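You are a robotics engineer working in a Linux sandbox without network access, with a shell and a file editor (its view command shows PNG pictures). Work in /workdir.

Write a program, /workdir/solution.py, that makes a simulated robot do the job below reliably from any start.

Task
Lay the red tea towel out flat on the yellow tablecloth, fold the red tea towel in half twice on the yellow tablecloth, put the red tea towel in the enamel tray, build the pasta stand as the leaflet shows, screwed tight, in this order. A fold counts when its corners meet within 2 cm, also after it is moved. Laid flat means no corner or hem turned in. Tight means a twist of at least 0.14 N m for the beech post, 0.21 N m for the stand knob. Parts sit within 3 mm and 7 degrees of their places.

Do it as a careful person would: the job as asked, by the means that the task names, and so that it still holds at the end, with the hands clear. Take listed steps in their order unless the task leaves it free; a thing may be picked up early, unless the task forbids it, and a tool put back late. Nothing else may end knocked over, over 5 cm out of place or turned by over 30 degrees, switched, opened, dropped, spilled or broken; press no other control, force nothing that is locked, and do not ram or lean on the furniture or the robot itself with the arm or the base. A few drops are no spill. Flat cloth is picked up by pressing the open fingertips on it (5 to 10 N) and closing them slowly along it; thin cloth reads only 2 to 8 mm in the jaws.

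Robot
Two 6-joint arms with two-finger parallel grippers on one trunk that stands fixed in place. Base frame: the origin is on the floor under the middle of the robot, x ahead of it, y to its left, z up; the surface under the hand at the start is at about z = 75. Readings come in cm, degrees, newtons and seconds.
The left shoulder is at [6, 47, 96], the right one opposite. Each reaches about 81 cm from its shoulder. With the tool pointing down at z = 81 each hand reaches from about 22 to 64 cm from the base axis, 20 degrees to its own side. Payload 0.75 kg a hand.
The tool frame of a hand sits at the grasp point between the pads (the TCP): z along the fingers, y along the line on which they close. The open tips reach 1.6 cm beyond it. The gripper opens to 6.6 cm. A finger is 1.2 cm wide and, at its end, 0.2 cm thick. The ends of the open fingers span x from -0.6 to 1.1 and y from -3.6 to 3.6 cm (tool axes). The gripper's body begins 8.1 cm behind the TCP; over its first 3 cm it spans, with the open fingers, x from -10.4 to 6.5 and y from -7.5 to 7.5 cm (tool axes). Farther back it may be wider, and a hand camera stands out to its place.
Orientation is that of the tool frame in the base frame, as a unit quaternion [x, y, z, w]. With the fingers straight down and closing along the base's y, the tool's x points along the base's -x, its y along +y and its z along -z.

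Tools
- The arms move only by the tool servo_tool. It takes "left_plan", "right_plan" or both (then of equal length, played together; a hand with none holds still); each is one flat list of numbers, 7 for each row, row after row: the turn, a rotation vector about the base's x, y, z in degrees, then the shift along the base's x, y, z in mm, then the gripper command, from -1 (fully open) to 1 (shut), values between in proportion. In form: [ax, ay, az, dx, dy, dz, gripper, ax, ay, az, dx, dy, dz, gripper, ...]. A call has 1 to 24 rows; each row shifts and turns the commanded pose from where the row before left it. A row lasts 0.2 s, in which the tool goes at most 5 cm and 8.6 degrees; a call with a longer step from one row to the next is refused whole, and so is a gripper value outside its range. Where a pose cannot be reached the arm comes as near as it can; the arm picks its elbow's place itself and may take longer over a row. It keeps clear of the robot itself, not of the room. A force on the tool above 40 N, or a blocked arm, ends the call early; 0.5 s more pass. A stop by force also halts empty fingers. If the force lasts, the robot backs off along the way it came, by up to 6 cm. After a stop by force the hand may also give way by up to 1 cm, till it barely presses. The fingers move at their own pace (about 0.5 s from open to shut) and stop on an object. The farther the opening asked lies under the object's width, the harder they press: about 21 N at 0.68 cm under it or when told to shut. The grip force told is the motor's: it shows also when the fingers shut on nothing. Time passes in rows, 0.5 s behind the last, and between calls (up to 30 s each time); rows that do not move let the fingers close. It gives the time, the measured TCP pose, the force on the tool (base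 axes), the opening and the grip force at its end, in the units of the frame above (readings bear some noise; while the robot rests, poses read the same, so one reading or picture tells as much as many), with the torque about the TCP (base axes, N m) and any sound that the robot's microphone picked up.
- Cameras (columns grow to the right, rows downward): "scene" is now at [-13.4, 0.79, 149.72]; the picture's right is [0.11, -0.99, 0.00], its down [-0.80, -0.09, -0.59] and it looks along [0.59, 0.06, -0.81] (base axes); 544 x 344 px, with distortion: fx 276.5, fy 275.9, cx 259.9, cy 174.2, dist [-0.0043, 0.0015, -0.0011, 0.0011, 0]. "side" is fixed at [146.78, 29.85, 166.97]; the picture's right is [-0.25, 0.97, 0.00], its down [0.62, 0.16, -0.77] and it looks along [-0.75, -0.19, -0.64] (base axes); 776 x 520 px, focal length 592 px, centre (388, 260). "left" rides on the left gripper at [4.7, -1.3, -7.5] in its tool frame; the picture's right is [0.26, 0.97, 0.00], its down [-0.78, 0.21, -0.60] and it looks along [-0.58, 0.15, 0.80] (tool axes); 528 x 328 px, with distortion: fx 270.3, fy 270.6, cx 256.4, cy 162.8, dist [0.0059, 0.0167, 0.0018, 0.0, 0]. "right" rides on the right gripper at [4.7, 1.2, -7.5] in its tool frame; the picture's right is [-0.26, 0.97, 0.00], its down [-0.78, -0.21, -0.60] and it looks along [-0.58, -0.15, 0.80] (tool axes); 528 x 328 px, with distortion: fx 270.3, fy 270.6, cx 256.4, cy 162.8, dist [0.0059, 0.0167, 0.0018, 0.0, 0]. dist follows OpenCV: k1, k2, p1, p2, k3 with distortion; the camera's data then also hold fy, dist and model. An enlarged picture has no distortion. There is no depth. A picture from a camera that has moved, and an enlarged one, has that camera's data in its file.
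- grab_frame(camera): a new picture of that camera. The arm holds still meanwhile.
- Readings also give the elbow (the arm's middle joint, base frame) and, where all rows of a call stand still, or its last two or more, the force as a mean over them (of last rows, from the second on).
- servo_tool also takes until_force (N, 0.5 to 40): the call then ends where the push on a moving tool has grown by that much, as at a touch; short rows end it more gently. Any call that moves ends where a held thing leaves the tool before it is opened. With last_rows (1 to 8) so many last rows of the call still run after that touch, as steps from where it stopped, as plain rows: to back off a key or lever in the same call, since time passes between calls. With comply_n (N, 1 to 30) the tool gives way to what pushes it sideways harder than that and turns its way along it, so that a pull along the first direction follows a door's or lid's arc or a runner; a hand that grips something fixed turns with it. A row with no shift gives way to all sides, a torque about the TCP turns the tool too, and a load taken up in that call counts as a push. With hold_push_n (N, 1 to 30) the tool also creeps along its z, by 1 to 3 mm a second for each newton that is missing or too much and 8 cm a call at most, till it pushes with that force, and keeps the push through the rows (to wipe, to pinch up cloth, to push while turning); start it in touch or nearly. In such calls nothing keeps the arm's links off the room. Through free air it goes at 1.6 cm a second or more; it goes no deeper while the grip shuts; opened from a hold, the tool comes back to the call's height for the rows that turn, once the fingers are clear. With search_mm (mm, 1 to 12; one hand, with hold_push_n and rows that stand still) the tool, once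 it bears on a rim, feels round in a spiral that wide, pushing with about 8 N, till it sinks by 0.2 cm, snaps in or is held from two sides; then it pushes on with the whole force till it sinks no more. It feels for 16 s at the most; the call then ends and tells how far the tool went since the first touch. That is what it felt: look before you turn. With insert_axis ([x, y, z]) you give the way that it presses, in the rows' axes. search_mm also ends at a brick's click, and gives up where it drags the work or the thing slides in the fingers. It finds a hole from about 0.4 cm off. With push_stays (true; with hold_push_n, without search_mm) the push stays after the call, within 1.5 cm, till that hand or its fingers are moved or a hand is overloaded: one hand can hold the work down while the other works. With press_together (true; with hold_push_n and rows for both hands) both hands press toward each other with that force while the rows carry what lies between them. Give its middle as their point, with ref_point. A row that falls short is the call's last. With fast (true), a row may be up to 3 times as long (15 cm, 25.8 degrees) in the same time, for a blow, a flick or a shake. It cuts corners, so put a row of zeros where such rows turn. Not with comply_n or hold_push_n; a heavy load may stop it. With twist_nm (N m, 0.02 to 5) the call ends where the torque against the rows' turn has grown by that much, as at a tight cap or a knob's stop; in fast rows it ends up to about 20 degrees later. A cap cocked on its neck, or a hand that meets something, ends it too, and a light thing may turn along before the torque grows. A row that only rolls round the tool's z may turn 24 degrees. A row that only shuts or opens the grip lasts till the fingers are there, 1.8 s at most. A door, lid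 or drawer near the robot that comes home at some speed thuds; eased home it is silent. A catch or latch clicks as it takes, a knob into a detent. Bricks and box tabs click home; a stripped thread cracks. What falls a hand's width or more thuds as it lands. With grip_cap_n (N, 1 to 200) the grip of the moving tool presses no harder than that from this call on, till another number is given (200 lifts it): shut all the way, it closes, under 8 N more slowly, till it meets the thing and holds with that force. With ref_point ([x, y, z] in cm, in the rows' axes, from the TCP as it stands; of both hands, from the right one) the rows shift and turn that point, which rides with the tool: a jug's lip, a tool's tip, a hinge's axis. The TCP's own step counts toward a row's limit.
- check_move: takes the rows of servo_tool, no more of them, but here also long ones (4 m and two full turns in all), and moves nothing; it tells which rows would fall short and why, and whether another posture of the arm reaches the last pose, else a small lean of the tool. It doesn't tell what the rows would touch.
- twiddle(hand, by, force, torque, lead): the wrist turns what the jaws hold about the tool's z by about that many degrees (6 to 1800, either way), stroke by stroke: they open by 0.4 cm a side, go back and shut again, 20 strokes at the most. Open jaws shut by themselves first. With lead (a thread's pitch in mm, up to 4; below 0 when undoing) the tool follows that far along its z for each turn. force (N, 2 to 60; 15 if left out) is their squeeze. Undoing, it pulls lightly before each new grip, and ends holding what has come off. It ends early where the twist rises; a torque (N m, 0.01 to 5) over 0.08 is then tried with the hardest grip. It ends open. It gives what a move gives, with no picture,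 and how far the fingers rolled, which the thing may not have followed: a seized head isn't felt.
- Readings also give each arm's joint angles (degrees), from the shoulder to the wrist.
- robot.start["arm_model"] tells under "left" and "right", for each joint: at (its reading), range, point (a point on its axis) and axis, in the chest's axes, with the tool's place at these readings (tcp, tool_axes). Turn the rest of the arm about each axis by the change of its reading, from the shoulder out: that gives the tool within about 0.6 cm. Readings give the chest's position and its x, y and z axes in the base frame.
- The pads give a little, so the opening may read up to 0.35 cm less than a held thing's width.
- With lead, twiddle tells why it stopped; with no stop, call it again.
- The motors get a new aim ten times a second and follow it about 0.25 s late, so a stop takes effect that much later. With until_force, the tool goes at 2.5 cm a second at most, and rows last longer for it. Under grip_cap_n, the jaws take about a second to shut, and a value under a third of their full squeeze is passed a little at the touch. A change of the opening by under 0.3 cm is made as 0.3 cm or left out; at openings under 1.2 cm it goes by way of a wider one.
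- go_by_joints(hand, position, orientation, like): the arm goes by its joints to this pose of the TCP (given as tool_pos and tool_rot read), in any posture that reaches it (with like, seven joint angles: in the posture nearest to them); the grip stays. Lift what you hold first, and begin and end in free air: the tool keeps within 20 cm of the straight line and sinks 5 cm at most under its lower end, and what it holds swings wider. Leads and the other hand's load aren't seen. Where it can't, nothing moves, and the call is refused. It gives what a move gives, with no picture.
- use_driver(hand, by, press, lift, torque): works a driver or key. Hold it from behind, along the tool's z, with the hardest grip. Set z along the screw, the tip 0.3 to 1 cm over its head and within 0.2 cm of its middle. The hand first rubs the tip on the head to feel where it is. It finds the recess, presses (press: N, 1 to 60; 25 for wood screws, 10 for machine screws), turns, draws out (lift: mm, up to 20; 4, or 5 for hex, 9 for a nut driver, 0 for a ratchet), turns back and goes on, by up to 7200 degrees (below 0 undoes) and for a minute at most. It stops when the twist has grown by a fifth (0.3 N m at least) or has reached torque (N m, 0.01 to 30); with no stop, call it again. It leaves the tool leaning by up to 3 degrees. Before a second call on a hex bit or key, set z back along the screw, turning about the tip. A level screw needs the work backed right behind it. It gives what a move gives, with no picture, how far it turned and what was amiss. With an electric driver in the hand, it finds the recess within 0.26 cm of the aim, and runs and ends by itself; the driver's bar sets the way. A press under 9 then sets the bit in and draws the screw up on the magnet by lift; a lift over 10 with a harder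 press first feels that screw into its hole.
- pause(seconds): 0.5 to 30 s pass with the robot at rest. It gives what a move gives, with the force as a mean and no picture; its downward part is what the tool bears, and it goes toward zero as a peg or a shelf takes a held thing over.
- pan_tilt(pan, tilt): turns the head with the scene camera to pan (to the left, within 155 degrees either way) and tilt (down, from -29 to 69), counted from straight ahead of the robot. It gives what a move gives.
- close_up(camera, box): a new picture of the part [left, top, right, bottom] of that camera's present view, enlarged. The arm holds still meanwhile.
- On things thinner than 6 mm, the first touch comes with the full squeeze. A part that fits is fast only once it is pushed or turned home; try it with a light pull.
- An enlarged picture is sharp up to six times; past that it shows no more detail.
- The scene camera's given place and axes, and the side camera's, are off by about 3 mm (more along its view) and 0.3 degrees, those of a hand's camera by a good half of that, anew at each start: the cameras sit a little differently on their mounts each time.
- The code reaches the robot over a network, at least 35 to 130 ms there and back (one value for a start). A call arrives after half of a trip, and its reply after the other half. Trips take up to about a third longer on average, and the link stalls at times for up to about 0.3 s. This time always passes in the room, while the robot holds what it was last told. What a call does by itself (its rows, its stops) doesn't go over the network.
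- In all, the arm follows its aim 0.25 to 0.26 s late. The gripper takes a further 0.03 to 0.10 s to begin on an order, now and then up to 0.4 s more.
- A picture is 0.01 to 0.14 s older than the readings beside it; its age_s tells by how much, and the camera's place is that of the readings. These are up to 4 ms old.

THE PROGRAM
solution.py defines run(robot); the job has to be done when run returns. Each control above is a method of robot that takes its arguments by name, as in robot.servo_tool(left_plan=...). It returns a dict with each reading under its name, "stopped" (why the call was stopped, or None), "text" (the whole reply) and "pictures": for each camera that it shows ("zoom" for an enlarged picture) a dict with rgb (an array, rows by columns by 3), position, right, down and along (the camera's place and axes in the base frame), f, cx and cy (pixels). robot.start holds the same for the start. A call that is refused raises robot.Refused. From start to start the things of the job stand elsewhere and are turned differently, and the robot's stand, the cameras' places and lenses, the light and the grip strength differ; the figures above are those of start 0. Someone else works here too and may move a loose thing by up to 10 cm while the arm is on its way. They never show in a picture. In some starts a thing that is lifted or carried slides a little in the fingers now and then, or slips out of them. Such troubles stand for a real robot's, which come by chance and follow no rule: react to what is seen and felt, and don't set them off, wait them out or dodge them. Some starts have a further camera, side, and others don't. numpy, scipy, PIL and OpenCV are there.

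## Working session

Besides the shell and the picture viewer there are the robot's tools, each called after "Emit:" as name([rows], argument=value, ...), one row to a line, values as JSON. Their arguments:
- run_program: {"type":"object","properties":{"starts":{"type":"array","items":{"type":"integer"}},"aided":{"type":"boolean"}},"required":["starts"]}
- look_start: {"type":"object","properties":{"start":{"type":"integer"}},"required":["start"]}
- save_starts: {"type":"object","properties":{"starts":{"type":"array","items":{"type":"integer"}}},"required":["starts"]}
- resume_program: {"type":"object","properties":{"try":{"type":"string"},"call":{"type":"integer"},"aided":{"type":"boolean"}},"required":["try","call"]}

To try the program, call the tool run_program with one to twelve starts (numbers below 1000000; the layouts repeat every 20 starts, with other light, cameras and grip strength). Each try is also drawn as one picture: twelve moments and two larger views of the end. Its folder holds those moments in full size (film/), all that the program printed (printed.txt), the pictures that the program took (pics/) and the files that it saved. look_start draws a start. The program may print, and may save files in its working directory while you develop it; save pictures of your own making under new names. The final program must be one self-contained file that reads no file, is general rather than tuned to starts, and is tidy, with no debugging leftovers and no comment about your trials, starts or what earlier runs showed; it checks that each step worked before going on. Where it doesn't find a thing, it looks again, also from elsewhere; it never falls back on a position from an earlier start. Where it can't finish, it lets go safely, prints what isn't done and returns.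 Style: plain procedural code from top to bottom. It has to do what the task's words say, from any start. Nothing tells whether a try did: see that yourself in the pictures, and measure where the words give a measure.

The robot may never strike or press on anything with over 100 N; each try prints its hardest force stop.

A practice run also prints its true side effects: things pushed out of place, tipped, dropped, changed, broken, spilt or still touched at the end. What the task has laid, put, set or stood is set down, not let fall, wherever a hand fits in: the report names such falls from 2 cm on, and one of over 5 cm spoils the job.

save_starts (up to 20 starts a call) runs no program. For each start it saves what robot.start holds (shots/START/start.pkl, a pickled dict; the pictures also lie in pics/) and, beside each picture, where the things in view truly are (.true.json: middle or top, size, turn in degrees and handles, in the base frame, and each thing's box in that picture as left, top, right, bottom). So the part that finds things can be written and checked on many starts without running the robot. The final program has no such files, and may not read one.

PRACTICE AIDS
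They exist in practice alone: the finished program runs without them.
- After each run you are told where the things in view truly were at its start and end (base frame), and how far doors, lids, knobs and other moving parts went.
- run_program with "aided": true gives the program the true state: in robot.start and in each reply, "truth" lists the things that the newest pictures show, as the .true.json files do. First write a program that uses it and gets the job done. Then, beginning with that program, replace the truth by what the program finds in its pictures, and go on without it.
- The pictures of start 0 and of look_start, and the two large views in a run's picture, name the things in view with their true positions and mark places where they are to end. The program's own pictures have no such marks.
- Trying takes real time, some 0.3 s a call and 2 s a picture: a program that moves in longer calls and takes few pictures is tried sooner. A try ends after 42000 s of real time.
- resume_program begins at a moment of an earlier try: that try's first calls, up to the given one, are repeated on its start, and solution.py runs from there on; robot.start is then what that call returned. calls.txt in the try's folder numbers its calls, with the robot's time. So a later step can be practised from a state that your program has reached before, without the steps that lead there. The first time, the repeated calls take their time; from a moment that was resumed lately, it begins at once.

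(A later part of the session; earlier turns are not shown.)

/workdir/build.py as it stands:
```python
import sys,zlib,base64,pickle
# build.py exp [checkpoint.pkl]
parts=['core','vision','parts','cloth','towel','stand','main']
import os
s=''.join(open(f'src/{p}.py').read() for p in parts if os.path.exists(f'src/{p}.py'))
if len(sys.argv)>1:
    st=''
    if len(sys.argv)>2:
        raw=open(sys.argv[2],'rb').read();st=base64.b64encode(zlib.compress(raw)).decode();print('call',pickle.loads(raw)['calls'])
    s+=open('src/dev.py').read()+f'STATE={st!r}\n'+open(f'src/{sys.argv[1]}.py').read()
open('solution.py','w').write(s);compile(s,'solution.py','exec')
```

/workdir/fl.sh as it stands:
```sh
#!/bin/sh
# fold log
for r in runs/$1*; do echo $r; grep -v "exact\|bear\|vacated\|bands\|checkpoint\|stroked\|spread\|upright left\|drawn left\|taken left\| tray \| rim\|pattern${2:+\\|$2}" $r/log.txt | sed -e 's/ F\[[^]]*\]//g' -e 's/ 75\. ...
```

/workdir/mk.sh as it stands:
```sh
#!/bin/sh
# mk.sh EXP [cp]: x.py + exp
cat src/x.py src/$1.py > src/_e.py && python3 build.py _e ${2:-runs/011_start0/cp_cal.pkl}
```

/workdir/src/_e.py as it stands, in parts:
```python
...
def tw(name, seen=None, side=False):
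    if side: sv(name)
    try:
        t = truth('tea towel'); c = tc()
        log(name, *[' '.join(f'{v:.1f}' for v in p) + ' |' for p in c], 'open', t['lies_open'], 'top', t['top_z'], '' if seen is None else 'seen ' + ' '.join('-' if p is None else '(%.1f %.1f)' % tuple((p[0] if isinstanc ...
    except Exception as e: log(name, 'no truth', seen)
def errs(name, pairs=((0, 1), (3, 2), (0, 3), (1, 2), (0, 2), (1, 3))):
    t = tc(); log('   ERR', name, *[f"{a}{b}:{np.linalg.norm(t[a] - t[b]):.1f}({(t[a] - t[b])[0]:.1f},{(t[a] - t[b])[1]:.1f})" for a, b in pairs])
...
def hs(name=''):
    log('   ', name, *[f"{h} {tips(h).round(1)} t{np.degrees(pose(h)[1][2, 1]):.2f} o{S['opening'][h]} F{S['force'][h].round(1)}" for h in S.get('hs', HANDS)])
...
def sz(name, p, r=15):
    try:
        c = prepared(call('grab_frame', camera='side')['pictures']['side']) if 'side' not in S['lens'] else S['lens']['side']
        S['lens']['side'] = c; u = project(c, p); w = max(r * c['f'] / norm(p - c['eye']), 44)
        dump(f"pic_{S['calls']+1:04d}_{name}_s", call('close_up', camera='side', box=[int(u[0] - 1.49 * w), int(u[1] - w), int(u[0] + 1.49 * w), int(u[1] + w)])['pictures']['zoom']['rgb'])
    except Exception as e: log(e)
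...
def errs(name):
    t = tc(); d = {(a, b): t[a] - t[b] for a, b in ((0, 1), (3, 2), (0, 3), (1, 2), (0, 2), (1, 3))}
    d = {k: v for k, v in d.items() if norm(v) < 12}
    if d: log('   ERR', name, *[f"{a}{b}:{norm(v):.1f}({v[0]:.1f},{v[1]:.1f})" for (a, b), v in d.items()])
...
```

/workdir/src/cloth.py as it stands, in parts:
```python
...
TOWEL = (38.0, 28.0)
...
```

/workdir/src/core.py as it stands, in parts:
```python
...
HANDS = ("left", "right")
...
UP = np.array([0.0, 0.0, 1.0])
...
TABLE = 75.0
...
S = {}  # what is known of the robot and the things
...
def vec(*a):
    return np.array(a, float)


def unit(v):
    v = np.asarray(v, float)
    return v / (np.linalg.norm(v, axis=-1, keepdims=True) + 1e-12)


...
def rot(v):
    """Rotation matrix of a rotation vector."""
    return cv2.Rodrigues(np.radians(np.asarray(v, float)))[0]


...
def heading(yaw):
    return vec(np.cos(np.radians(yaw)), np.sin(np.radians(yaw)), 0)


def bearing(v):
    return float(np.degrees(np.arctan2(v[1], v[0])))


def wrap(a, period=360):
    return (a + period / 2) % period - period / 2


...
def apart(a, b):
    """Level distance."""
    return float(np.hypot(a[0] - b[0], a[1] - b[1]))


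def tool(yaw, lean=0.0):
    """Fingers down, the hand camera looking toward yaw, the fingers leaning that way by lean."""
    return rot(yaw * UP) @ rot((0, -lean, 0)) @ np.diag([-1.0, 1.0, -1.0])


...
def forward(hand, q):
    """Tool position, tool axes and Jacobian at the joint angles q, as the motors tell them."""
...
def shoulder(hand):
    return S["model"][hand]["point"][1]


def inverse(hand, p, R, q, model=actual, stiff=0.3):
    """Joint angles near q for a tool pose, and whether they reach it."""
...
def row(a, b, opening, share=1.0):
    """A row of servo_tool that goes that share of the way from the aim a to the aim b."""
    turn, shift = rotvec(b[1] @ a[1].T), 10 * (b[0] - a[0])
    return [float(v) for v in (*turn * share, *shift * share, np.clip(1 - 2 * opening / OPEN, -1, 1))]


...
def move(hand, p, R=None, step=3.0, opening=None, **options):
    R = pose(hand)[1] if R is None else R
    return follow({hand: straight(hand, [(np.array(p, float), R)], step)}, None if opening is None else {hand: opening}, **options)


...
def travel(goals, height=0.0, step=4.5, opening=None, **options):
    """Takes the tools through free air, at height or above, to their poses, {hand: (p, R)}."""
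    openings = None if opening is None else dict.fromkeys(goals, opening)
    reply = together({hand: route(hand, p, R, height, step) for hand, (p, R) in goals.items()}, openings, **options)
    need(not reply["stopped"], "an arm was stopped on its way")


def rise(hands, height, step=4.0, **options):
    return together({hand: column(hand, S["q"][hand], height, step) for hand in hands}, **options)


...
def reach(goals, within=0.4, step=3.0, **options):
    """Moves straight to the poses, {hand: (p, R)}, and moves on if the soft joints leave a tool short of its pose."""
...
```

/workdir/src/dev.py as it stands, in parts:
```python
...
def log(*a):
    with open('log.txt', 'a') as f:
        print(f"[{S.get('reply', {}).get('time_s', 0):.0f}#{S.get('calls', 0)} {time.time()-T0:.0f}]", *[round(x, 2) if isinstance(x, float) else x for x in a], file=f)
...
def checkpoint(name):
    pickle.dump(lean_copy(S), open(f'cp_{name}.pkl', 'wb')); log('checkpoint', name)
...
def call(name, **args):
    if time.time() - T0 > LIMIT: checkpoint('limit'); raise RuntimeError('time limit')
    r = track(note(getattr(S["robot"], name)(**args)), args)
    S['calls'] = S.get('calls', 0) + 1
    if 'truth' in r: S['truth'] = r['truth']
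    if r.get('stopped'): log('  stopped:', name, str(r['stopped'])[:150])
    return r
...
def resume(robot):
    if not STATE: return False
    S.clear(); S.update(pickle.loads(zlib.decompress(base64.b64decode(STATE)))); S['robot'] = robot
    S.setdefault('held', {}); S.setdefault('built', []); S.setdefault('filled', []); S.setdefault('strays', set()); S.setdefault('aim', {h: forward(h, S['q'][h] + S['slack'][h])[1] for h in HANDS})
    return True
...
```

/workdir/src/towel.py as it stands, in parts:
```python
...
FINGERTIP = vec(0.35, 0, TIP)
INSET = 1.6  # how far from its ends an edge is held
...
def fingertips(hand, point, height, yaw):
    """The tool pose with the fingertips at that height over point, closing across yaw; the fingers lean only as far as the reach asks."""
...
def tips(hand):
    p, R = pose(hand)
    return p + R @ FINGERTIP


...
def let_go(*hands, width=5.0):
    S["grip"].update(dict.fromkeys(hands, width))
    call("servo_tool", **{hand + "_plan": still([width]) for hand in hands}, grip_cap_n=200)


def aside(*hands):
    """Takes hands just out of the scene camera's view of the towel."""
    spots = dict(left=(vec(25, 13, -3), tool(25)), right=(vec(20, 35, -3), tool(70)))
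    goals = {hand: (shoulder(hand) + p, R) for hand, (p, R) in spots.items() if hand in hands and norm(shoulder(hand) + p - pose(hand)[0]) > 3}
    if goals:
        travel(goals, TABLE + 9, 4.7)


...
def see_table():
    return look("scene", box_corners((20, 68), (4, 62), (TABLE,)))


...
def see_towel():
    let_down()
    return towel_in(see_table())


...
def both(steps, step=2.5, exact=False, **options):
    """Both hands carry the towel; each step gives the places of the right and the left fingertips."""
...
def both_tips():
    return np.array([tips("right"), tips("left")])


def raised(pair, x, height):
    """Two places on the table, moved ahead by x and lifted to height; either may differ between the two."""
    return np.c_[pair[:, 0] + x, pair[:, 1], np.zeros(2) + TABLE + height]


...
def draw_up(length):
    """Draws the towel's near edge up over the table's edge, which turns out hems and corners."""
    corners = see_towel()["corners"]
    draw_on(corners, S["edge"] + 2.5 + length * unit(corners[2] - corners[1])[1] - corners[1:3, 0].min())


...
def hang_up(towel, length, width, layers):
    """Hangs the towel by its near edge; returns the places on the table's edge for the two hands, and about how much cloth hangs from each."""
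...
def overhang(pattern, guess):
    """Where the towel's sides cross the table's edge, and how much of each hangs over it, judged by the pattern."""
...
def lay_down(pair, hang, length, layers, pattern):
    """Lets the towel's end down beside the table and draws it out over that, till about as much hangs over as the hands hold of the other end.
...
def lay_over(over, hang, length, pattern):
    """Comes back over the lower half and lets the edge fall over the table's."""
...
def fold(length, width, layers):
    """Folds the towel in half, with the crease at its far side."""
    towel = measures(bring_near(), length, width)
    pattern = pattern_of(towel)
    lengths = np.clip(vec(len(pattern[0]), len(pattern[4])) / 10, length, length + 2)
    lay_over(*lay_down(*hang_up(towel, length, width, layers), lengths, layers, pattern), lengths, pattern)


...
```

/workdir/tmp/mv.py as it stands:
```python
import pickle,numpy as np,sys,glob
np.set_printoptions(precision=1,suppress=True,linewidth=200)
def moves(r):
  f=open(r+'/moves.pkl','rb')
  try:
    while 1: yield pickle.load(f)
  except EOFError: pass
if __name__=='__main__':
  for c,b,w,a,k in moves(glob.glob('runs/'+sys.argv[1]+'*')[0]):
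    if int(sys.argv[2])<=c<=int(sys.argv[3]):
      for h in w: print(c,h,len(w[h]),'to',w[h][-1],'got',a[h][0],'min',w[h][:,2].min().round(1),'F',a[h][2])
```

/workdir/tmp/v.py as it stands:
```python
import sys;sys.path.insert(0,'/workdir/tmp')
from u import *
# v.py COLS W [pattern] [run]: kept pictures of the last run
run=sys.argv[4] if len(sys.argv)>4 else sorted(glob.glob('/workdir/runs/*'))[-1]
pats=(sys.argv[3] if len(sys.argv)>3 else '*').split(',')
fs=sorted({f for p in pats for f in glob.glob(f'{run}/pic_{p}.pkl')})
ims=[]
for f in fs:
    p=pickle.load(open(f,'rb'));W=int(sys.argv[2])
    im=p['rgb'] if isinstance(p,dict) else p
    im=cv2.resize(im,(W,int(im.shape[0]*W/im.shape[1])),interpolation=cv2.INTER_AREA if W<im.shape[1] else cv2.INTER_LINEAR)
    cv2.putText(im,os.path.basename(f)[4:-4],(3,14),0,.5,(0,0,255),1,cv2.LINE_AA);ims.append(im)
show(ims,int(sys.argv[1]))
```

View /workdir/tmp/m.png

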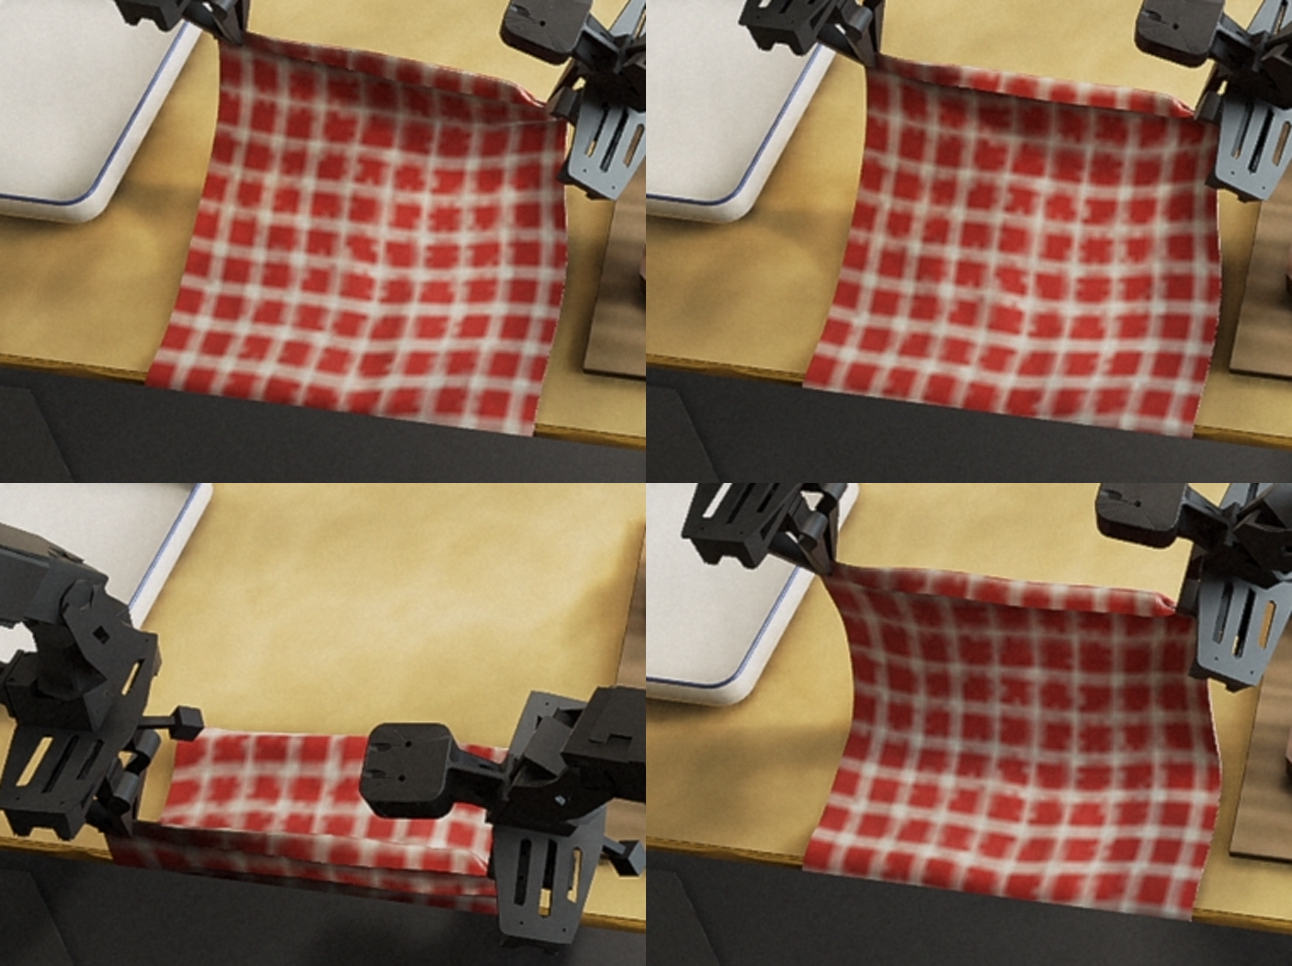

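```bash
cd /workdir && cp src/towel.py tmp/towel_083.py && python3 - <<'E'
import sys; sys.path.append('tmp'); from ed import F
with F('towel') as f:
    f.rep('''WOUND = vec(1.3, 0.2)  # how much drawn cloth winds round the leaning fingers of the right and the left hand
''','')
    f.rep('PULL = 0.5\n','LONG = 0.5\n')
    f.rep('np.mean(guess) + 1.6) - 1','np.mean(guess) + 1) - 1')
    f.fn('lay_down','''def lay_down(pair, hang, length, pattern):
    """Lets the towel's end down beside the table and draws it out over that, till a little less hangs over than the hands hold of the other end."""
    goal = np.mean(length - hang) - LONG
    both([raised(pair, -2.1, hang + 2.5), raised(pair, -2.1, hang - goal - 6)], 1.5, True)
    both([raised(pair, *np.outer(heading(slope)[:2], hang - goal - spare)) for slope, spare in ((75, 6), (55, 5.5), (35, 4.5), (22, 3.5), (18, 1.2))], 1.5, True)
    over = goal + 0.9
    for _ in range(3):
        sides, over = overhang(pattern, over)
        hs('drawn'); tw('drawn'); log('over', over, 'goal', goal, 'sides', sides[:, 1])
        pull = np.maximum(over - goal, 0)
        if pull.max() < 0.6:
            break
        both([both_tips() + np.outer(pull, heading(0))], 1.0, True)
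        over = over - 0.7 * pull
    return over
''')
    f.fn('lay_over','''def lay_over(over, hang, length, pattern):
    """Comes back over the lower half and lets the edge fall over the table's."""
    top = hang - length / 2
    both([raised(both_tips(), S["edge"] + length / 2 - over + 0.3 * top - both_tips()[:, 0], 0.85 * top)], 1.5, rest=2)
    sides, over = overhang(pattern, over + 0.3)
    hs('upright'); tw('upright'); log('OVER', over, 'sides', sides[:, 1], 'hang', hang)
    inset = max(INSET - 1, (apart(*sides) - apart(*both_tips())) / 2)
    way = [((length / 2 - over + 1) * share - 1, np.maximum(height * top, 2.2)) for share, height in ((0.9, 0.93), (0.5, 0.72), (0.25, 0.45), (0.05, 0.2), (0, 0))]
    both([raised(sides + np.outer((inset, -inset), heading(90)), *at) for at in way], 1.5, True)
    hs('over'); see_table(); tw('over')
    let_go(*HANDS, width=3)
    rise(HANDS, TABLE + 10, rest=0)
''')
    f.rep('''    lay_over(*lay_down(*hang_up(towel, length, width, layers), lengths, layers, pattern), lengths, pattern)
''','''    pair, hang = hang_up(towel, length, width, layers)
    lay_over(lay_down(pair, hang, lengths, pattern), hang, lengths, pattern)


def sweep(start, way, length, height):
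    """The left hand brushes over the towel with its shut fingertips."""
    yaw = bearing(way) + 90
    yaw = bearing(start - shoulder("left")) + wrap(yaw - bearing(start - shoulder("left")), 180)
    a, b = (fingertips("left", start + run * way, height, yaw) for run in (0, length))
    travel({"left": (a[0] + 3 * UP - 2 * way, a[1])}, TABLE + 6, opening=0)
    reach({"left": a}, 0.2, 1.0)
    hs('sweep')
    move("left", *b, 0.8)
    hs('swept')
    rise(["left"], TABLE + 6, rest=0)
''')
E
cat > src/e34.py <<'E'

def run(robot):
    resume(robot)
    try:
        fold(*TOWEL, 1); draw_up(19); c = see_towel()['corners']; errs('end'); checkpoint('fold1')
        sz('a', c[1:3].mean(0), 12)
        out = np.cross(unit(c[2] - c[1]), UP)
        for t in (0.5, 0.08, 0.92):
            sweep(c[1] + t * (c[2] - c[1]) - 6 * out, out, 10.5, 0.9)
            sz('b', c[1:3].mean(0), 12); errs('swept'); tw('swept')
        see_towel()
    except Failed as e: log('FAILED', e)
E
./mk.sh e34 runs/076_start3/cp_flat.pkl
```

```text
call 127
```

Emit:
resume_program(try="076_start3", call=127, aided=true)

```text
start 3: the program ran to its end; ended at 351 s after 77 calls; force stops 0; side effects: towel tray was pushed out of place; picture: runs/084_start3/film.png
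truly, at the start (base frame, cm): red tea towel middle [46.3, 26.5, 75.9], its own corners [[29.9, 33.9, 75.1], [28.1, 20.8, 75.1], [63.4, 20.1, 75.1], [61.7, 34.9, 75.1]], 51% lying open; yellow tablecloth top [58.6, 16.1, 75.0], turned -90.0 degrees; towel tray top [41.3, 52.3, 75.4], turned -93.0 degrees; marble foot middle [50.1, 3.1, 77.6], turned -90.0 degrees; walnut hub middle [34.6, 5.1, 77.0], turned -90.0 degrees; brass washer middle [49.1, -12.9, 76.9], turned -90.0 degrees; drying rod middle [36.1, -2.4, 77.1], turned -90.0 degrees; drying rod middle [36.1, -6.2, 77.1], turned -90.0 degrees; drying rod middle [36.1, -10.0, 77.1], turned -90.0 degrees; drying rod middle [36.1, -13.8, 77.1], turned -90.0 degrees; drying rod middle [36.1, -17.6, 77.1], turned -90.0 degrees; drying rod middle [36.1, -21.4, 77.1], turned -90.0 degrees; drying rod middle [36.1, -25.2, 77.1], turned -90.0 degrees; drying rod middle [36.1, -29.0, 77.1], turned -90.0 degrees; beech post middle [55.6, -17.8, 77.7], turned 0.0 degrees; stand knob middle [49.1, -20.9, 77.4], turned -90.0 degrees
truly, at the end (base frame, cm): red tea towel middle [35.5, 26.0, 75.2], its own corners [[22.9, 38.6, 75.1], [25.8, 12.0, 75.1], [29.6, 12.3, 75.1], [27.8, 39.5, 75.1]], 56% lying open; yellow tablecloth top [58.6, 16.1, 75.0], turned -90.0 degrees; towel tray top [46.1, 59.1, 75.4], turned -91.0 degrees; marble foot middle [50.1, 3.1, 77.6], turned -90.0 degrees; walnut hub middle [34.6, 5.1, 77.0], turned -90.0 degrees; brass washer middle [49.1, -12.9, 76.9], turned -90.0 degrees; drying rod middle [36.1, -2.4, 77.1], turned -90.0 degrees; drying rod middle [36.1, -6.2, 77.1], turned -90.0 degrees; drying rod middle [36.1, -10.0, 77.1], turned -90.0 degrees; drying rod middle [36.1,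 -13.8, 77.1], turned -90.0 degrees; drying rod middle [36.1, -17.6, 77.1], turned -90.0 degrees; drying rod middle [36.1, -21.4, 77.1], turned -90.0 degrees; drying rod middle [36.1, -25.2, 77.1], turned -90.0 degrees; drying rod middle [36.1, -29.0, 77.1], turned -90.0 degrees; beech post middle [55.6, -17.8, 77.7], turned 0.0 degrees; stand knob middle [49.1, -20.9, 77.4], turned -90.0 degrees
```

```bash
cd /workdir && ./fl.sh 084; python3 tmp/v.py 2 640 '*_s'
```

```text
runs/084_start3
#128 seen 27.5 15.2| 65.4 17.1| 63.3 45.0| 25.6 42.8| seen (27.0 15.0) (64.0 16.8) (61.4 44.7) (25.1 42.2)
#137 seen 26.3 13.7| 64.3 16.1| 62.1 44.0| 24.5 41.8| seen (25.8 13.3) (62.9 15.9) (60.1 43.5) (23.9 41.3)
#137 sides [37.18 27.78 36.33 28.05] 0.37 0.94
#144 pinched left [27.8 40. 75. ] o0.27 right [29.9 16.3 75.3] o0.36
#148 taken 25.0 15.7 82.2|56.3 14.7| 55.1 42.5| 22.7 41.6 81.3| 
#148 hang [32.86 33.35]
#153 hang left [ 24.3 42.3 111.1] o0.27 right [ 24. 17.5 110.9] o0.33
#153 hang 24.7 16.6 111.6|25.4 15.1 78.0|26.1 41.6 77.1|25.0 43.9 110.9| 
#160 drawn 47.2 15.3 83.8|21.4 12.3 71.1|22.0 40.0 69.3|47.9 42.4 83.6| 
#160 over [4.2 5.4] goal 4.6 sides [12.6 40. ]
#162 drawn 47.3 15.3 83.9|21.3 12.3 71.2|22.0 40.0 69.3|48.6 42.4 83.6| 
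#162 over [4. 5.4] goal 4.6 sides [12.6 40. ]
#164 drawn 47.3 15.6 84.1|20.2 12.8 72.5|20.6 40.6 71.1|49.5 42.4 83.6| 
#164 over [3.4 4.3] goal 4.6 sides [12.8 40.4]
#166 upright 41.9 15.3 86.7|20.2 12.8 72.4|21.0 40.6 70.8|41.4 42.4 87.4| 
#166 OVER [3.4 4.4] sides [12.8 40.6] hang [32.66 33.15]
#169 over left [21.5 39.1 78.8] o0.27 right [21. 14.2 78.3] o0.33
#170 over 21.8 13.7 79.5|21.4 12.9 71.2|20.7 40.8 71.0|22.0 40.9 79.0| 
#174 seen 21.0 12.6 67.5|21.7 12.7 71.1|22.0 40.4 69.3|21.5 39.0 64.3| seen (21.2 12.8) (33.9 12.9) (31.3 40.7) (22.2 39.6)
#183 seen 26.1 12.3| 29.9 12.7| 28.2 39.6| 23.2 38.6| seen (25.8 11.8) (46.5 12.7) (43.9 40.4) (22.7 38.5)
#183 ERR end 01:3.8(-3.8,-0.3) 32:5.1(-5.0,-1.0)
#187 sweep left [39.2 26.1 75.9] o0.0 right [ 25.7 -11.8 92.9] o3.03
#188 swept left [49.5 26.8 75.5] o0.0 right [ 25.7 -11.8 92.9] o3.03
#190 ERR swept 01:3.8(-3.8,-0.3) 32:5.1(-5.0,-1.0)
#190 swept 26.1 12.3| 29.9 12.7| 28.2 39.6| 23.2 38.6| 
#193 sweep left [40.4 14.2 75.9] o0.0 right [ 25.7 -11.8 92.9] o3.03
#194 swept left [50.7 15.3 75.7] o0.0 right [ 25.7 -11.8 92.9] o3.03
#196 ERR swept 01:3.8(-3.8,-0.3) 32:5.1(-5.0,-1.0)
#196 swept 26.2 12.2| 30.0 12.6| 28.2 39.6| 23.2 38.6| 
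#199 sweep left [38.2 37.7 75.9] o0.0 right [ 25.7 -11.8 92.9] o3.03
#200 swept left [48.6 38.6 75.6] o0.0 right [ 25.7 -11.8 92.9] o3.03
#202 ERR swept 01:3.8(-3.8,-0.3) 32:5.0(-4.9,-0.9)
#202 swept 26.2 12.2| 30.0 12.6| 28.2 39.8| 23.3 38.9| 
#204 seen 26.2 12.2| 30.0 12.6| 28.2 39.8| 23.3 38.9| seen (26.0 11.6) (46.9 12.6) (43.0 40.4) (23.0 38.8)
```

View /workdir/tmp/m.png

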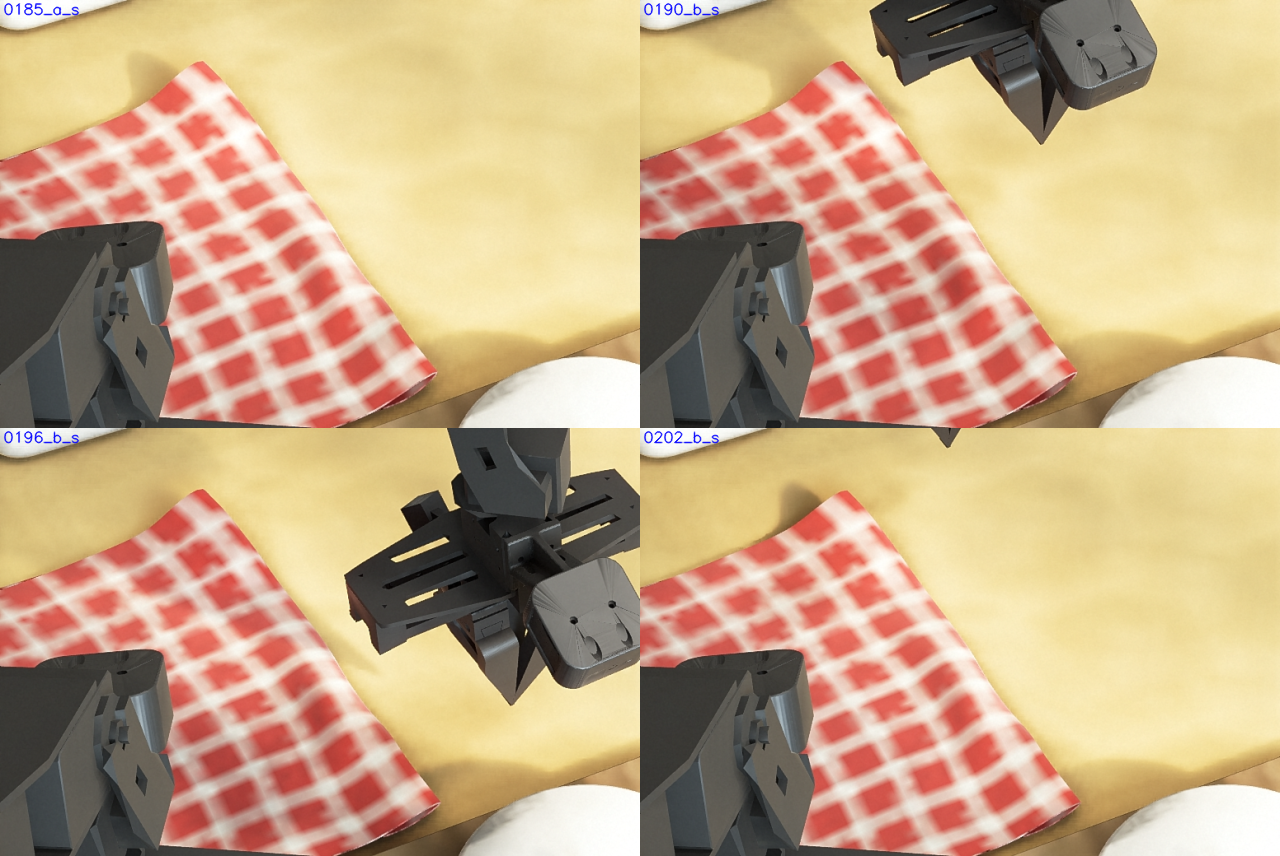

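```bash
cd /workdir; python3 tmp/mv.py 084 166 170; sed -n 165,172p runs/084_start3/calls.txt | cut -c1-400; cat > src/e35.py <<'E'

def run(robot):
    resume(robot)
    for hand, y, yaws in (('left', 39.5, (90, -90)), ('right', 14.5, (90, -90))):
        for yaw in yaws:
            try:
                travel({hand: fingertips(hand, vec(25, y, 75), 5, yaw)}, 85, opening=0)
            except Failed as e: log(hand, yaw, e); continue
            for x, h in ((20.2, 2.2), (20.2, 0.5), (19, 0.5), (19.7, -1.5)):
                p, R = fingertips(hand, vec(x, y, 75), h + 1e-3, yaw) if h > 1 else (fingertips(hand, vec(x, y, 75), 2, yaw)[0] + (h - 2) * UP, fingertips(hand, vec(x, y, 75), 2, yaw)[1])
                q = inverse(hand, p, R, S['q'][hand])[0]
                r = call('check_move', **{hand + '_plan': row(forward(hand, S['q'][hand] + S['slack'][hand]), forward(hand, q), 0)})
                log(hand, yaw, x, h, 'lean', R[:, 2], q, r['text'][:300].replace('\n', ' '))
                if h > 0:
                    reach({hand: (p, R)}, 0.3, 1.0); log('    got', tips(hand), S['force'][hand])
            sz(hand, tips(hand), 16)
            rise([hand], 85)
        aside(hand)
E
./mk.sh e35 runs/076_start3/cp_flat.pkl
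```

```text
167 right 19 to [ 78.   58.3  48.2  -2.1  55.1 -12.7] got [ 77.4  54.5  53.2  -3.2  51.2 -12.7] min 42.3 F [0.8 3.  1.4]
167 left 19 to [ 31.9   4.3 150.7  -3.8  36.5 117.5] got [ 29.4  -1.6 151.3  -4.1  37.3 115.8] min 118.7 F [ 0.3 -1.9  2.4]
168 right 3 to [ 78.   58.3  48.2  -2.1  55.1 -12.7] got [ 77.5  54.9  53.4  -3.2  51.2 -12.7] min 48.2 F [-2.  -6.7  0.2]
168 left 3 to [ 31.9   4.3 150.7  -3.8  36.5 117.5] got [ 29.4  -1.5 151.2  -4.1  37.3 115.9] min 150.7 F [ 0.  -3.6  2.6]
169 right 3 to [ 78.   58.3  48.2  -2.1  55.1 -12.7] got [ 77.5  54.9  53.3  -3.2  51.2 -12.7] min 48.2 F [-1.4 -7.1  0.9]
169 left 3 to [ 31.9   4.3 150.7  -3.8  36.5 117.5] got [ 29.4  -1.5 151.2  -4.1  37.3 115.9] min 150.7 F [-0.1 -3.7  1.8]
165 286.0 s servo_tool
166 286.1 s close_up
167 290.6 s servo_tool
168 291.3 s servo_tool
169 292.3 s servo_tool
170 292.4 s close_up
171 293.4 s servo_tool
172 294.8 s servo_tool
call 127
```

Emit:
resume_program(try="076_start3", call=127)

```text
start 3: the program ran to its end; ended at 303 s after 68 calls; force stops 0; side effects: towel tray was pushed out of place; picture: runs/085_start3/film.png
truly, at the start (base frame, cm): red tea towel middle [46.3, 26.5, 75.9], its own corners [[29.9, 33.9, 75.1], [28.1, 20.8, 75.1], [63.4, 20.1, 75.1], [61.7, 34.9, 75.1]], 51% lying open; yellow tablecloth top [58.6, 16.1, 75.0], turned -90.0 degrees; towel tray top [41.3, 52.3, 75.4], turned -93.0 degrees; marble foot middle [50.1, 3.1, 77.6], turned -90.0 degrees; walnut hub middle [34.6, 5.1, 77.0], turned -90.0 degrees; brass washer middle [49.1, -12.9, 76.9], turned -90.0 degrees; drying rod middle [36.1, -2.4, 77.1], turned -90.0 degrees; drying rod middle [36.1, -6.2, 77.1], turned -90.0 degrees; drying rod middle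 [36.1, -10.0, 77.1], turned -90.0 degrees; drying rod middle [36.1, -13.8, 77.1], turned -90.0 degrees; drying rod middle [36.1, -17.6, 77.1], turned -90.0 degrees; drying rod middle [36.1, -21.4, 77.1], turned -90.0 degrees; drying rod middle [36.1, -25.2, 77.1], turned -90.0 degrees; drying rod middle [36.1, -29.0, 77.1], turned -90.0 degrees; beech post middle [55.6, -17.8, 77.7], turned 0.0 degrees; stand knob middle [49.1, -20.9, 77.4], turned -90.0 degrees
truly, at the end (base frame, cm): red tea towel middle [45.5, 29.5, 75.1], its own corners [[25.2, 42.5, 75.1], [27.1, 15.0, 75.2], [65.0, 16.9, 75.1], [62.9, 44.8, 75.1]], 100% lying open; yellow tablecloth top [58.6, 16.1, 75.0], turned -90.0 degrees; towel tray top [46.1, 59.1, 75.4], turned -91.0 degrees; marble foot middle [50.1, 3.1, 77.6], turned -90.0 degrees; walnut hub middle [34.6, 5.1, 77.0], turned -90.0 degrees; brass washer middle [49.1, -12.9, 76.9], turned -90.0 degrees; drying rod middle [36.1, -2.4, 77.1], turned -90.0 degrees; drying rod middle [36.1, -6.2, 77.1], turned -90.0 degrees; drying rod middle [36.1, -10.0, 77.1], turned -90.0 degrees; drying rod middle [36.1, -13.8, 77.1], turned -90.0 degrees; drying rod middle [36.1, -17.6, 77.1], turned -90.0 degrees; drying rod middle [36.1, -21.4, 77.1], turned -90.0 degrees; drying rod middle [36.1, -25.2, 77.1], turned -90.0 degrees; drying rod middle [36.1, -29.0, 77.1], turned -90.0 degrees; beech post middle [55.6, -17.8, 77.7], turned 0.0 degrees; stand knob middle [49.1, -20.9, 77.4], turned -90.0 degrees
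```

```bash
cd /workdir && cut -c1-330 runs/085*/log.txt; python3 tmp/v.py 2 640 '*_s'
```

```text
[228#129 3] left 90 20.2 2.2 lean [-0.21  0.11 -0.97] [ 30.04   3.94 151.31  -3.82  36.26 116.57] left hand would fall short: row 1 (row 1: the arm would meet the robot's body; short by 1.0 cm and 2.0 degrees; no clear posture reaches the last pose from here; it does with the tool turned by [-9.0, 12.0, 3.0] degrees about the ba
[231#132 5]     got [21.94 39.64 78.24] [-0.6  1.4  1.5]
[231#133 5] left 90 20.2 0.5 lean [-0.21  0.11 -0.97] [ 30.     8.48 151.57  -3.85  31.47 116.58] left hand would fall short: row 1 (row 1: the arm would meet the robot's body; short by 2.6 cm and 3.0 degrees; no clear posture reaches the last pose from here; it does with the tool turned by [-9.0, 12.0, 3.0] degrees about the ba
[233#136 7]     got [21.94 39.64 78.24] [0.3 1.8 2.1]
[233#137 7] left 90 19 0.5 lean [-0.27  0.15 -0.95] [ 32.16   9.99 150.75  -3.7   34.83 118.61] left hand would fall short: row 1 (row 1: the arm would meet the robot's body; short by 3.4 cm and 7.0 degrees; no clear posture reaches the last pose from here; it does with the tool turned by [2.0, 15.0, 2.0] degrees about the base 
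[236#140 9]     got [21.94 39.64 78.24] [-0.5  1.6  2. ]
[236#141 9] left 90 19.7 -1.5 lean [-0.24  0.13 -0.96] [ 30.81  14.76 150.9   -3.82  27.9  117.36] left hand would fall short: row 1 (row 1: the arm would meet the robot's body; short by 5.0 cm and 6.0 degrees; no clear posture reaches the last pose from here; it does with the tool turned by [2.0, 15.0, 2.0] degrees about the ba
[247#147 18] left -90 20.2 2.2 lean [-0.21  0.11 -0.97] [ 31.78   4.58 150.64  -3.29  36.34 -62.15] every row is in reach
[251#150 21]     got [20.91 39.46 77.66] [ 1.1 -0.3  1.7]
[251#151 21] left -90 20.2 0.5 lean [-0.21  0.11 -0.97] [ 31.74   9.05 150.89  -3.26  31.63 -62.23] left hand would fall short: row 1 (row 1: the arm would meet the robot's body; short by 1.8 cm and 1.0 degrees; no clear posture reaches the last pose from here; it does with the tool turned by [2.0, 15.0, 2.0] degrees about the b
[253#154 23]     got [20.91 39.46 77.66] [ 0.2 -0.7  1.9]
[253#155 23] left -90 19 0.5 lean [-0.27  0.15 -0.95] [ 33.83  10.64 150.03  -2.99  34.95 -60.36] left hand would fall short: row 1 (row 1: the arm would meet the robot's body; short by 2.3 cm and 5.0 degrees; no clear posture reaches the last pose from here; it does with the tool turned by [2.0, 15.0, 2.0] degrees about the bas
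[256#158 25]     got [20.16 39.55 76.71] [-2.7  1.1  1.8]
[256#159 25] left -90 19.7 -1.5 lean [-0.24  0.13 -0.96] [ 32.52  15.28 150.19  -3.07  28.14 -61.64] left hand would fall short: row 1 (row 1: the arm would meet the robot's body; short by 2.9 cm and 1.0 degrees; no clear posture reaches the last pose from here; it does with the tool turned by [2.0, 15.0, 2.0] degrees about the 
[264#164 31] right 90 20.2 2.2 lean [ 0.06  0.27 -0.96] [ 77.97  58.32  48.19  -2.09  55.13 -13.33] every row is in reach
[268#167 34]     got [20.34 14.86 77.41] [ 1.1  8.  -2.4]
[268#168 34] right 90 20.2 0.5 lean [ 0.06  0.27 -0.96] [ 77.97  59.9   48.44  -2.09  53.31 -13.32] right hand would fall short: row 1 (row 1: the arm would meet the robot's body; short by 2.1 cm and 1.0 degrees; no clear posture reaches the last pose from here; it does with the tool turned by [10.0, 10.0, 5.0] degrees about the
[270#171 36]     got [20.28 14.75 77.36] [ 0.4 -1.6 -1.2]
[270#172 36] right 90 19 0.5 lean [ 0.06  0.27 -0.96] [ 79.04  59.17  49.9   -2.09  52.58 -12.26] right hand would fall short: row 1 (row 1: the arm would meet the robot's body; short by 1.2 cm and 1.0 degrees; no clear posture reaches the last pose from here)
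[273#175 38]     got [20.28 14.75 77.36] [ 0.1 -1.6 -1.9]
[273#176 38] right 90 19.7 -1.5 lean [ 0.06  0.27 -0.96] [ 78.42  61.63  48.98  -2.09  51.05 -12.87] right hand would fall short: row 1 (row 1: the arm would meet the robot's body; short by 2.4 cm and 1.0 degrees; no clear posture reaches the last pose from here; it does with the tool turned by [20.0, 20.0, 10.0] degrees about t
[285#181 46] right -90 20.2 2.2 lean [ 0.06  0.27 -0.96] [ 77.81  56.57  52.09  -2.01  52.9  166.47] every row is in reach
[287#182 48]     got [20.14 14.57 77.1 ] [ 2.7 12.  -2.6]
[287#183 48] right -90 20.2 0.5 lean [ 0.06  0.27 -0.96] [ 77.81  58.19  52.29  -2.01  51.09 166.47] right hand would fall short: row 1 (row 1: the arm would meet the robot's body; short by 2.1 cm and 1.0 degrees; no clear posture reaches the last pose from here; it does with the tool turned by [10.0, 10.0, 5.0] degrees about th
[289#186 49]     got [20.12 14.42 76.65] [ 3.2 11.5 -2.7]
[289#187 49] right -90 19 0.5 lean [ 0.05  0.24 -0.97] [ 78.88  59.28  49.65  -2.    54.62 167.54] right hand would fall short: row 1 (row 1: the arm would meet the robot's body; short by 1.2 cm and 1.0 degrees; no clear posture reaches the last pose from here)
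[292#190 51]     got [20.11 14.72 77.26] [-1.9 -3.1 -1.9]
[292#191 51] right -90 19.7 -1.5 lean [ 0.05  0.24 -0.97] [ 78.26  61.75  48.72  -2.    53.09 166.91] right hand would fall short: row 1 (row 1: the arm would meet the robot's body; short by 2.8 cm and 1.0 degrees; no clear posture reaches the last pose from here; it does with the tool turned by [20.0, 20.0, 9.0] degrees about t
```

View /workdir/tmp/m.png

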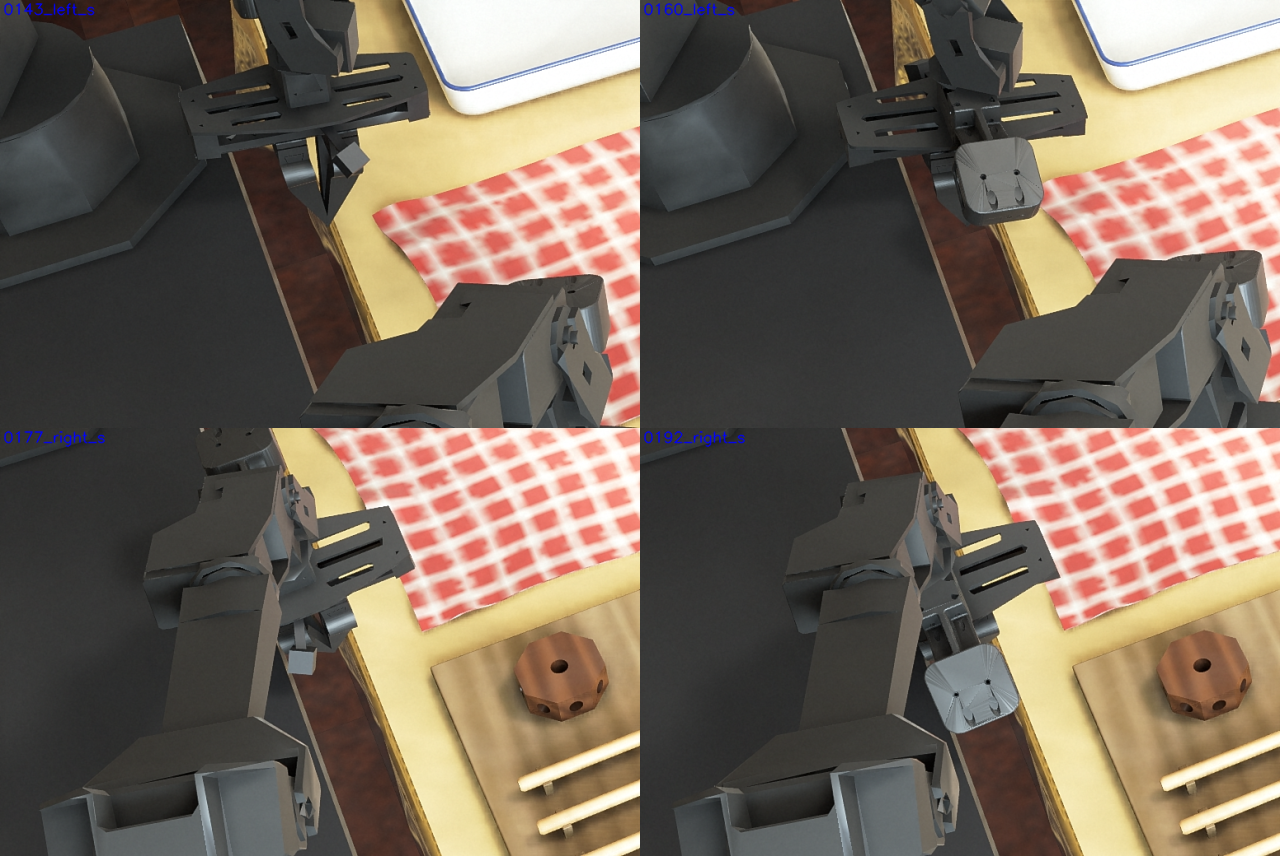

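```bash
cd /workdir; cat > src/e35.py <<'E'

def run(robot):
    resume(robot)
    for hand, y in (('left', 39.5), ('left', 43), ('left', 31), ('right', 14.5)):
        travel({hand: fingertips(hand, vec(25, y, 75), 6, 90)}, 85, opening=2)
        for tilt in (10, 20, 30, 40):
            out = []
            for x in (20.5, 19.5, 18.5, 17.5):
                R = rot((0, tilt, 0)) @ tool(90, 30 * (hand == 'right'))
                p = vec(x, y, 75.8) - R @ FINGERTIP
                q, ok = inverse(hand, p, R, S['q'][hand])
                r = call('check_move', **{hand + '_plan': row(forward(hand, S['q'][hand] + S['slack'][hand]), forward(hand, q + vec(0, 1, 0, 0, 0, 0)), 2)})['text']
                out.append(('ok' if 'every row' in r else r.split('row 1: ')[1][:60].replace('the arm would meet the', '').replace("robot's body; short by", '')[:14]) + ('' if ok else '!'))
            log(hand, y, tilt, out, q)
        aside(hand)
E
./mk.sh e35 runs/076_start3/cp_flat.pkl
```

```text
call 127
```

Emit:
resume_program(try="076_start3", call=127)

```text
start 3: the program ran to its end; ended at 258 s after 72 calls; force stops 0; side effects: towel tray was pushed out of place; picture: runs/086_start3/film.png
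truly, at the start (base frame, cm): red tea towel middle [46.3, 26.5, 75.9], its own corners [[29.9, 33.9, 75.1], [28.1, 20.8, 75.1], [63.4, 20.1, 75.1], [61.7, 34.9, 75.1]], 51% lying open; yellow tablecloth top [58.6, 16.1, 75.0], turned -90.0 degrees; towel tray top [41.3, 52.3, 75.4], turned -93.0 degrees; marble foot middle [50.1, 3.1, 77.6], turned -90.0 degrees; walnut hub middle [34.6, 5.1, 77.0], turned -90.0 degrees; brass washer middle [49.1, -12.9, 76.9], turned -90.0 degrees; drying rod middle [36.1, -2.4, 77.1], turned -90.0 degrees; drying rod middle [36.1, -6.2, 77.1], turned -90.0 degrees; drying rod middle [36.1, -10.0, 77.1], turned -90.0 degrees; drying rod middle [36.1, -13.8, 77.1], turned -90.0 degrees; drying rod middle [36.1, -17.6, 77.1], turned -90.0 degrees; drying rod middle [36.1, -21.4, 77.1], turned -90.0 degrees; drying rod middle [36.1, -25.2, 77.1], turned -90.0 degrees; drying rod middle [36.1, -29.0, 77.1], turned -90.0 degrees; beech post middle [55.6, -17.8, 77.7], turned 0.0 degrees; stand knob middle [49.1, -20.9, 77.4], turned -90.0 degrees
truly, at the end (base frame, cm): red tea towel middle [45.5, 29.5, 75.1], its own corners [[25.2, 42.5, 75.1], [27.1, 15.0, 75.2], [65.0, 16.9, 75.1], [62.9, 44.8, 75.1]], 100% lying open; yellow tablecloth top [58.6, 16.1, 75.0], turned -90.0 degrees; towel tray top [46.1, 59.1, 75.4], turned -91.0 degrees; marble foot middle [50.1, 3.1, 77.6], turned -90.0 degrees; walnut hub middle [34.6, 5.1, 77.0], turned -90.0 degrees; brass washer middle [49.1, -12.9, 76.9], turned -90.0 degrees; drying rod middle [36.1, -2.4, 77.1], turned -90.0 degrees; drying rod middle [36.1, -6.2, 77.1], turned -90.0 degrees; drying rod middle [36.1, -10.0, 77.1], turned -90.0 degrees; drying rod middle [36.1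, -13.8, 77.1], turned -90.0 degrees; drying rod middle [36.1, -17.6, 77.1], turned -90.0 degrees; drying rod middle [36.1, -21.4, 77.1], turned -90.0 degrees; drying rod middle [36.1, -25.2, 77.1], turned -90.0 degrees; drying rod middle [36.1, -29.0, 77.1], turned -90.0 degrees; beech post middle [55.6, -17.8, 77.7], turned 0.0 degrees; stand knob middle [49.1, -20.9, 77.4], turned -90.0 degrees
```

```bash
cd /workdir && cut -c1-330 runs/086*/log.txt; cat runs/086*/printed.txt
```

```text
[228#132 3] left 39.5 10 ['  3.4 cm and 4', '  4.3 cm and 5', '  5.3 cm and 5', '  6.1 cm and 6'] [ 28.64   2.21 160.07   5.59  24.39 106.45]
[228#136 4] left 39.5 20 ['ok', '  2.8 cm and 7', '  4.1 cm and 1', '  5.3 cm and 1'] [ 23.71   8.56 153.64   8.37  34.46  99.33]
[228#140 4] left 39.5 30 ['ok', 'ok', '  0.9 cm and 3', '  3.2 cm and 1'] [ 20.39  15.6  147.13   9.12  44.06  95.66]
[228#144 5] left 39.5 40 ['ok', 'ok', 'ok', '  1.8 cm and 8'] [ 18.08  22.97 140.68   9.26  53.28  93.51]
[237#150 11] left 43 10 ['  3.7 cm and 3', '  4.6 cm and 4', '  5.5 cm and 4', '  6.3 cm and 4'] [ 16.88   0.66 162.64   1.67  23.85  98.29]
[237#154 12] left 43 20 ['  1.7 cm and 4', '  3.3 cm and 7', '  4.3 cm and 8', '  5.4 cm and 1'] [ 13.8    7.48 155.79   3.15  33.91  94.04]
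[237#158 12] left 43 30 ['ok', 'ok', '  2.0 cm and 6', '  3.8 cm and 1'] [ 11.79  14.8  149.01   3.49  43.44  91.92]
[237#162 13] left 43 40 ['ok', 'ok', 'ok', '  2.0 cm and 8'] [ 10.43  22.37 142.37   3.51  52.6   90.7 ]
[246#168 19] left 31 10 ['  0.6 cm and 1', '  2.1 cm and 2', '  3.2 cm and 3', '  4.2 cm and 4'] [ 48.81   8.17 149.51  10.16  27.42 122.79]
[246#172 19] left 31 20 ['ok', 'ok', '  2.1 cm and 5', '  3.4 cm and 7'] [ 42.44  13.17 144.29  16.29  37.11 111.61]
[246#176 20] left 31 30 ['ok', 'ok', '  0.5 cm and 2', '  2.4 cm and 7'] [ 37.62  19.2  138.7   18.91  46.78 105.24]
[246#180 21] left 31 40 ['ok', 'ok', 'ok', '  1.8 cm and 7'] [ 34.01  25.84 132.92  20.13  56.19 101.27]
[254#186 26] right 14.5 10 ['  0.7 cm and 2', '  2.2 cm and 7', '  3.3 cm and 8', '  4.3 cm and 1'] [ 74.78  51.75  69.15  26.94  33.01 -34.12]
[254#190 26] right 14.5 20 ['ok', '  1.0 cm and 4', '  2.5 cm and 1', '  3.8 cm and 1'] [ 71.54  54.58  65.21  38.36  40.68 -40.3 ]
[254#194 27] right 14.5 30 ['ok', 'ok', '  1.5 cm and 8', '  3.1 cm and 1'] [ 68.6   58.38  60.34  46.87  48.89 -42.84]
[254#198 28] right 14.5 40 ['ok', 'ok', '  0.5 cm and 3', '  2.2 cm and 1'] [ 66.05  63.12  54.48  53.8   57.14 -42.86]
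```

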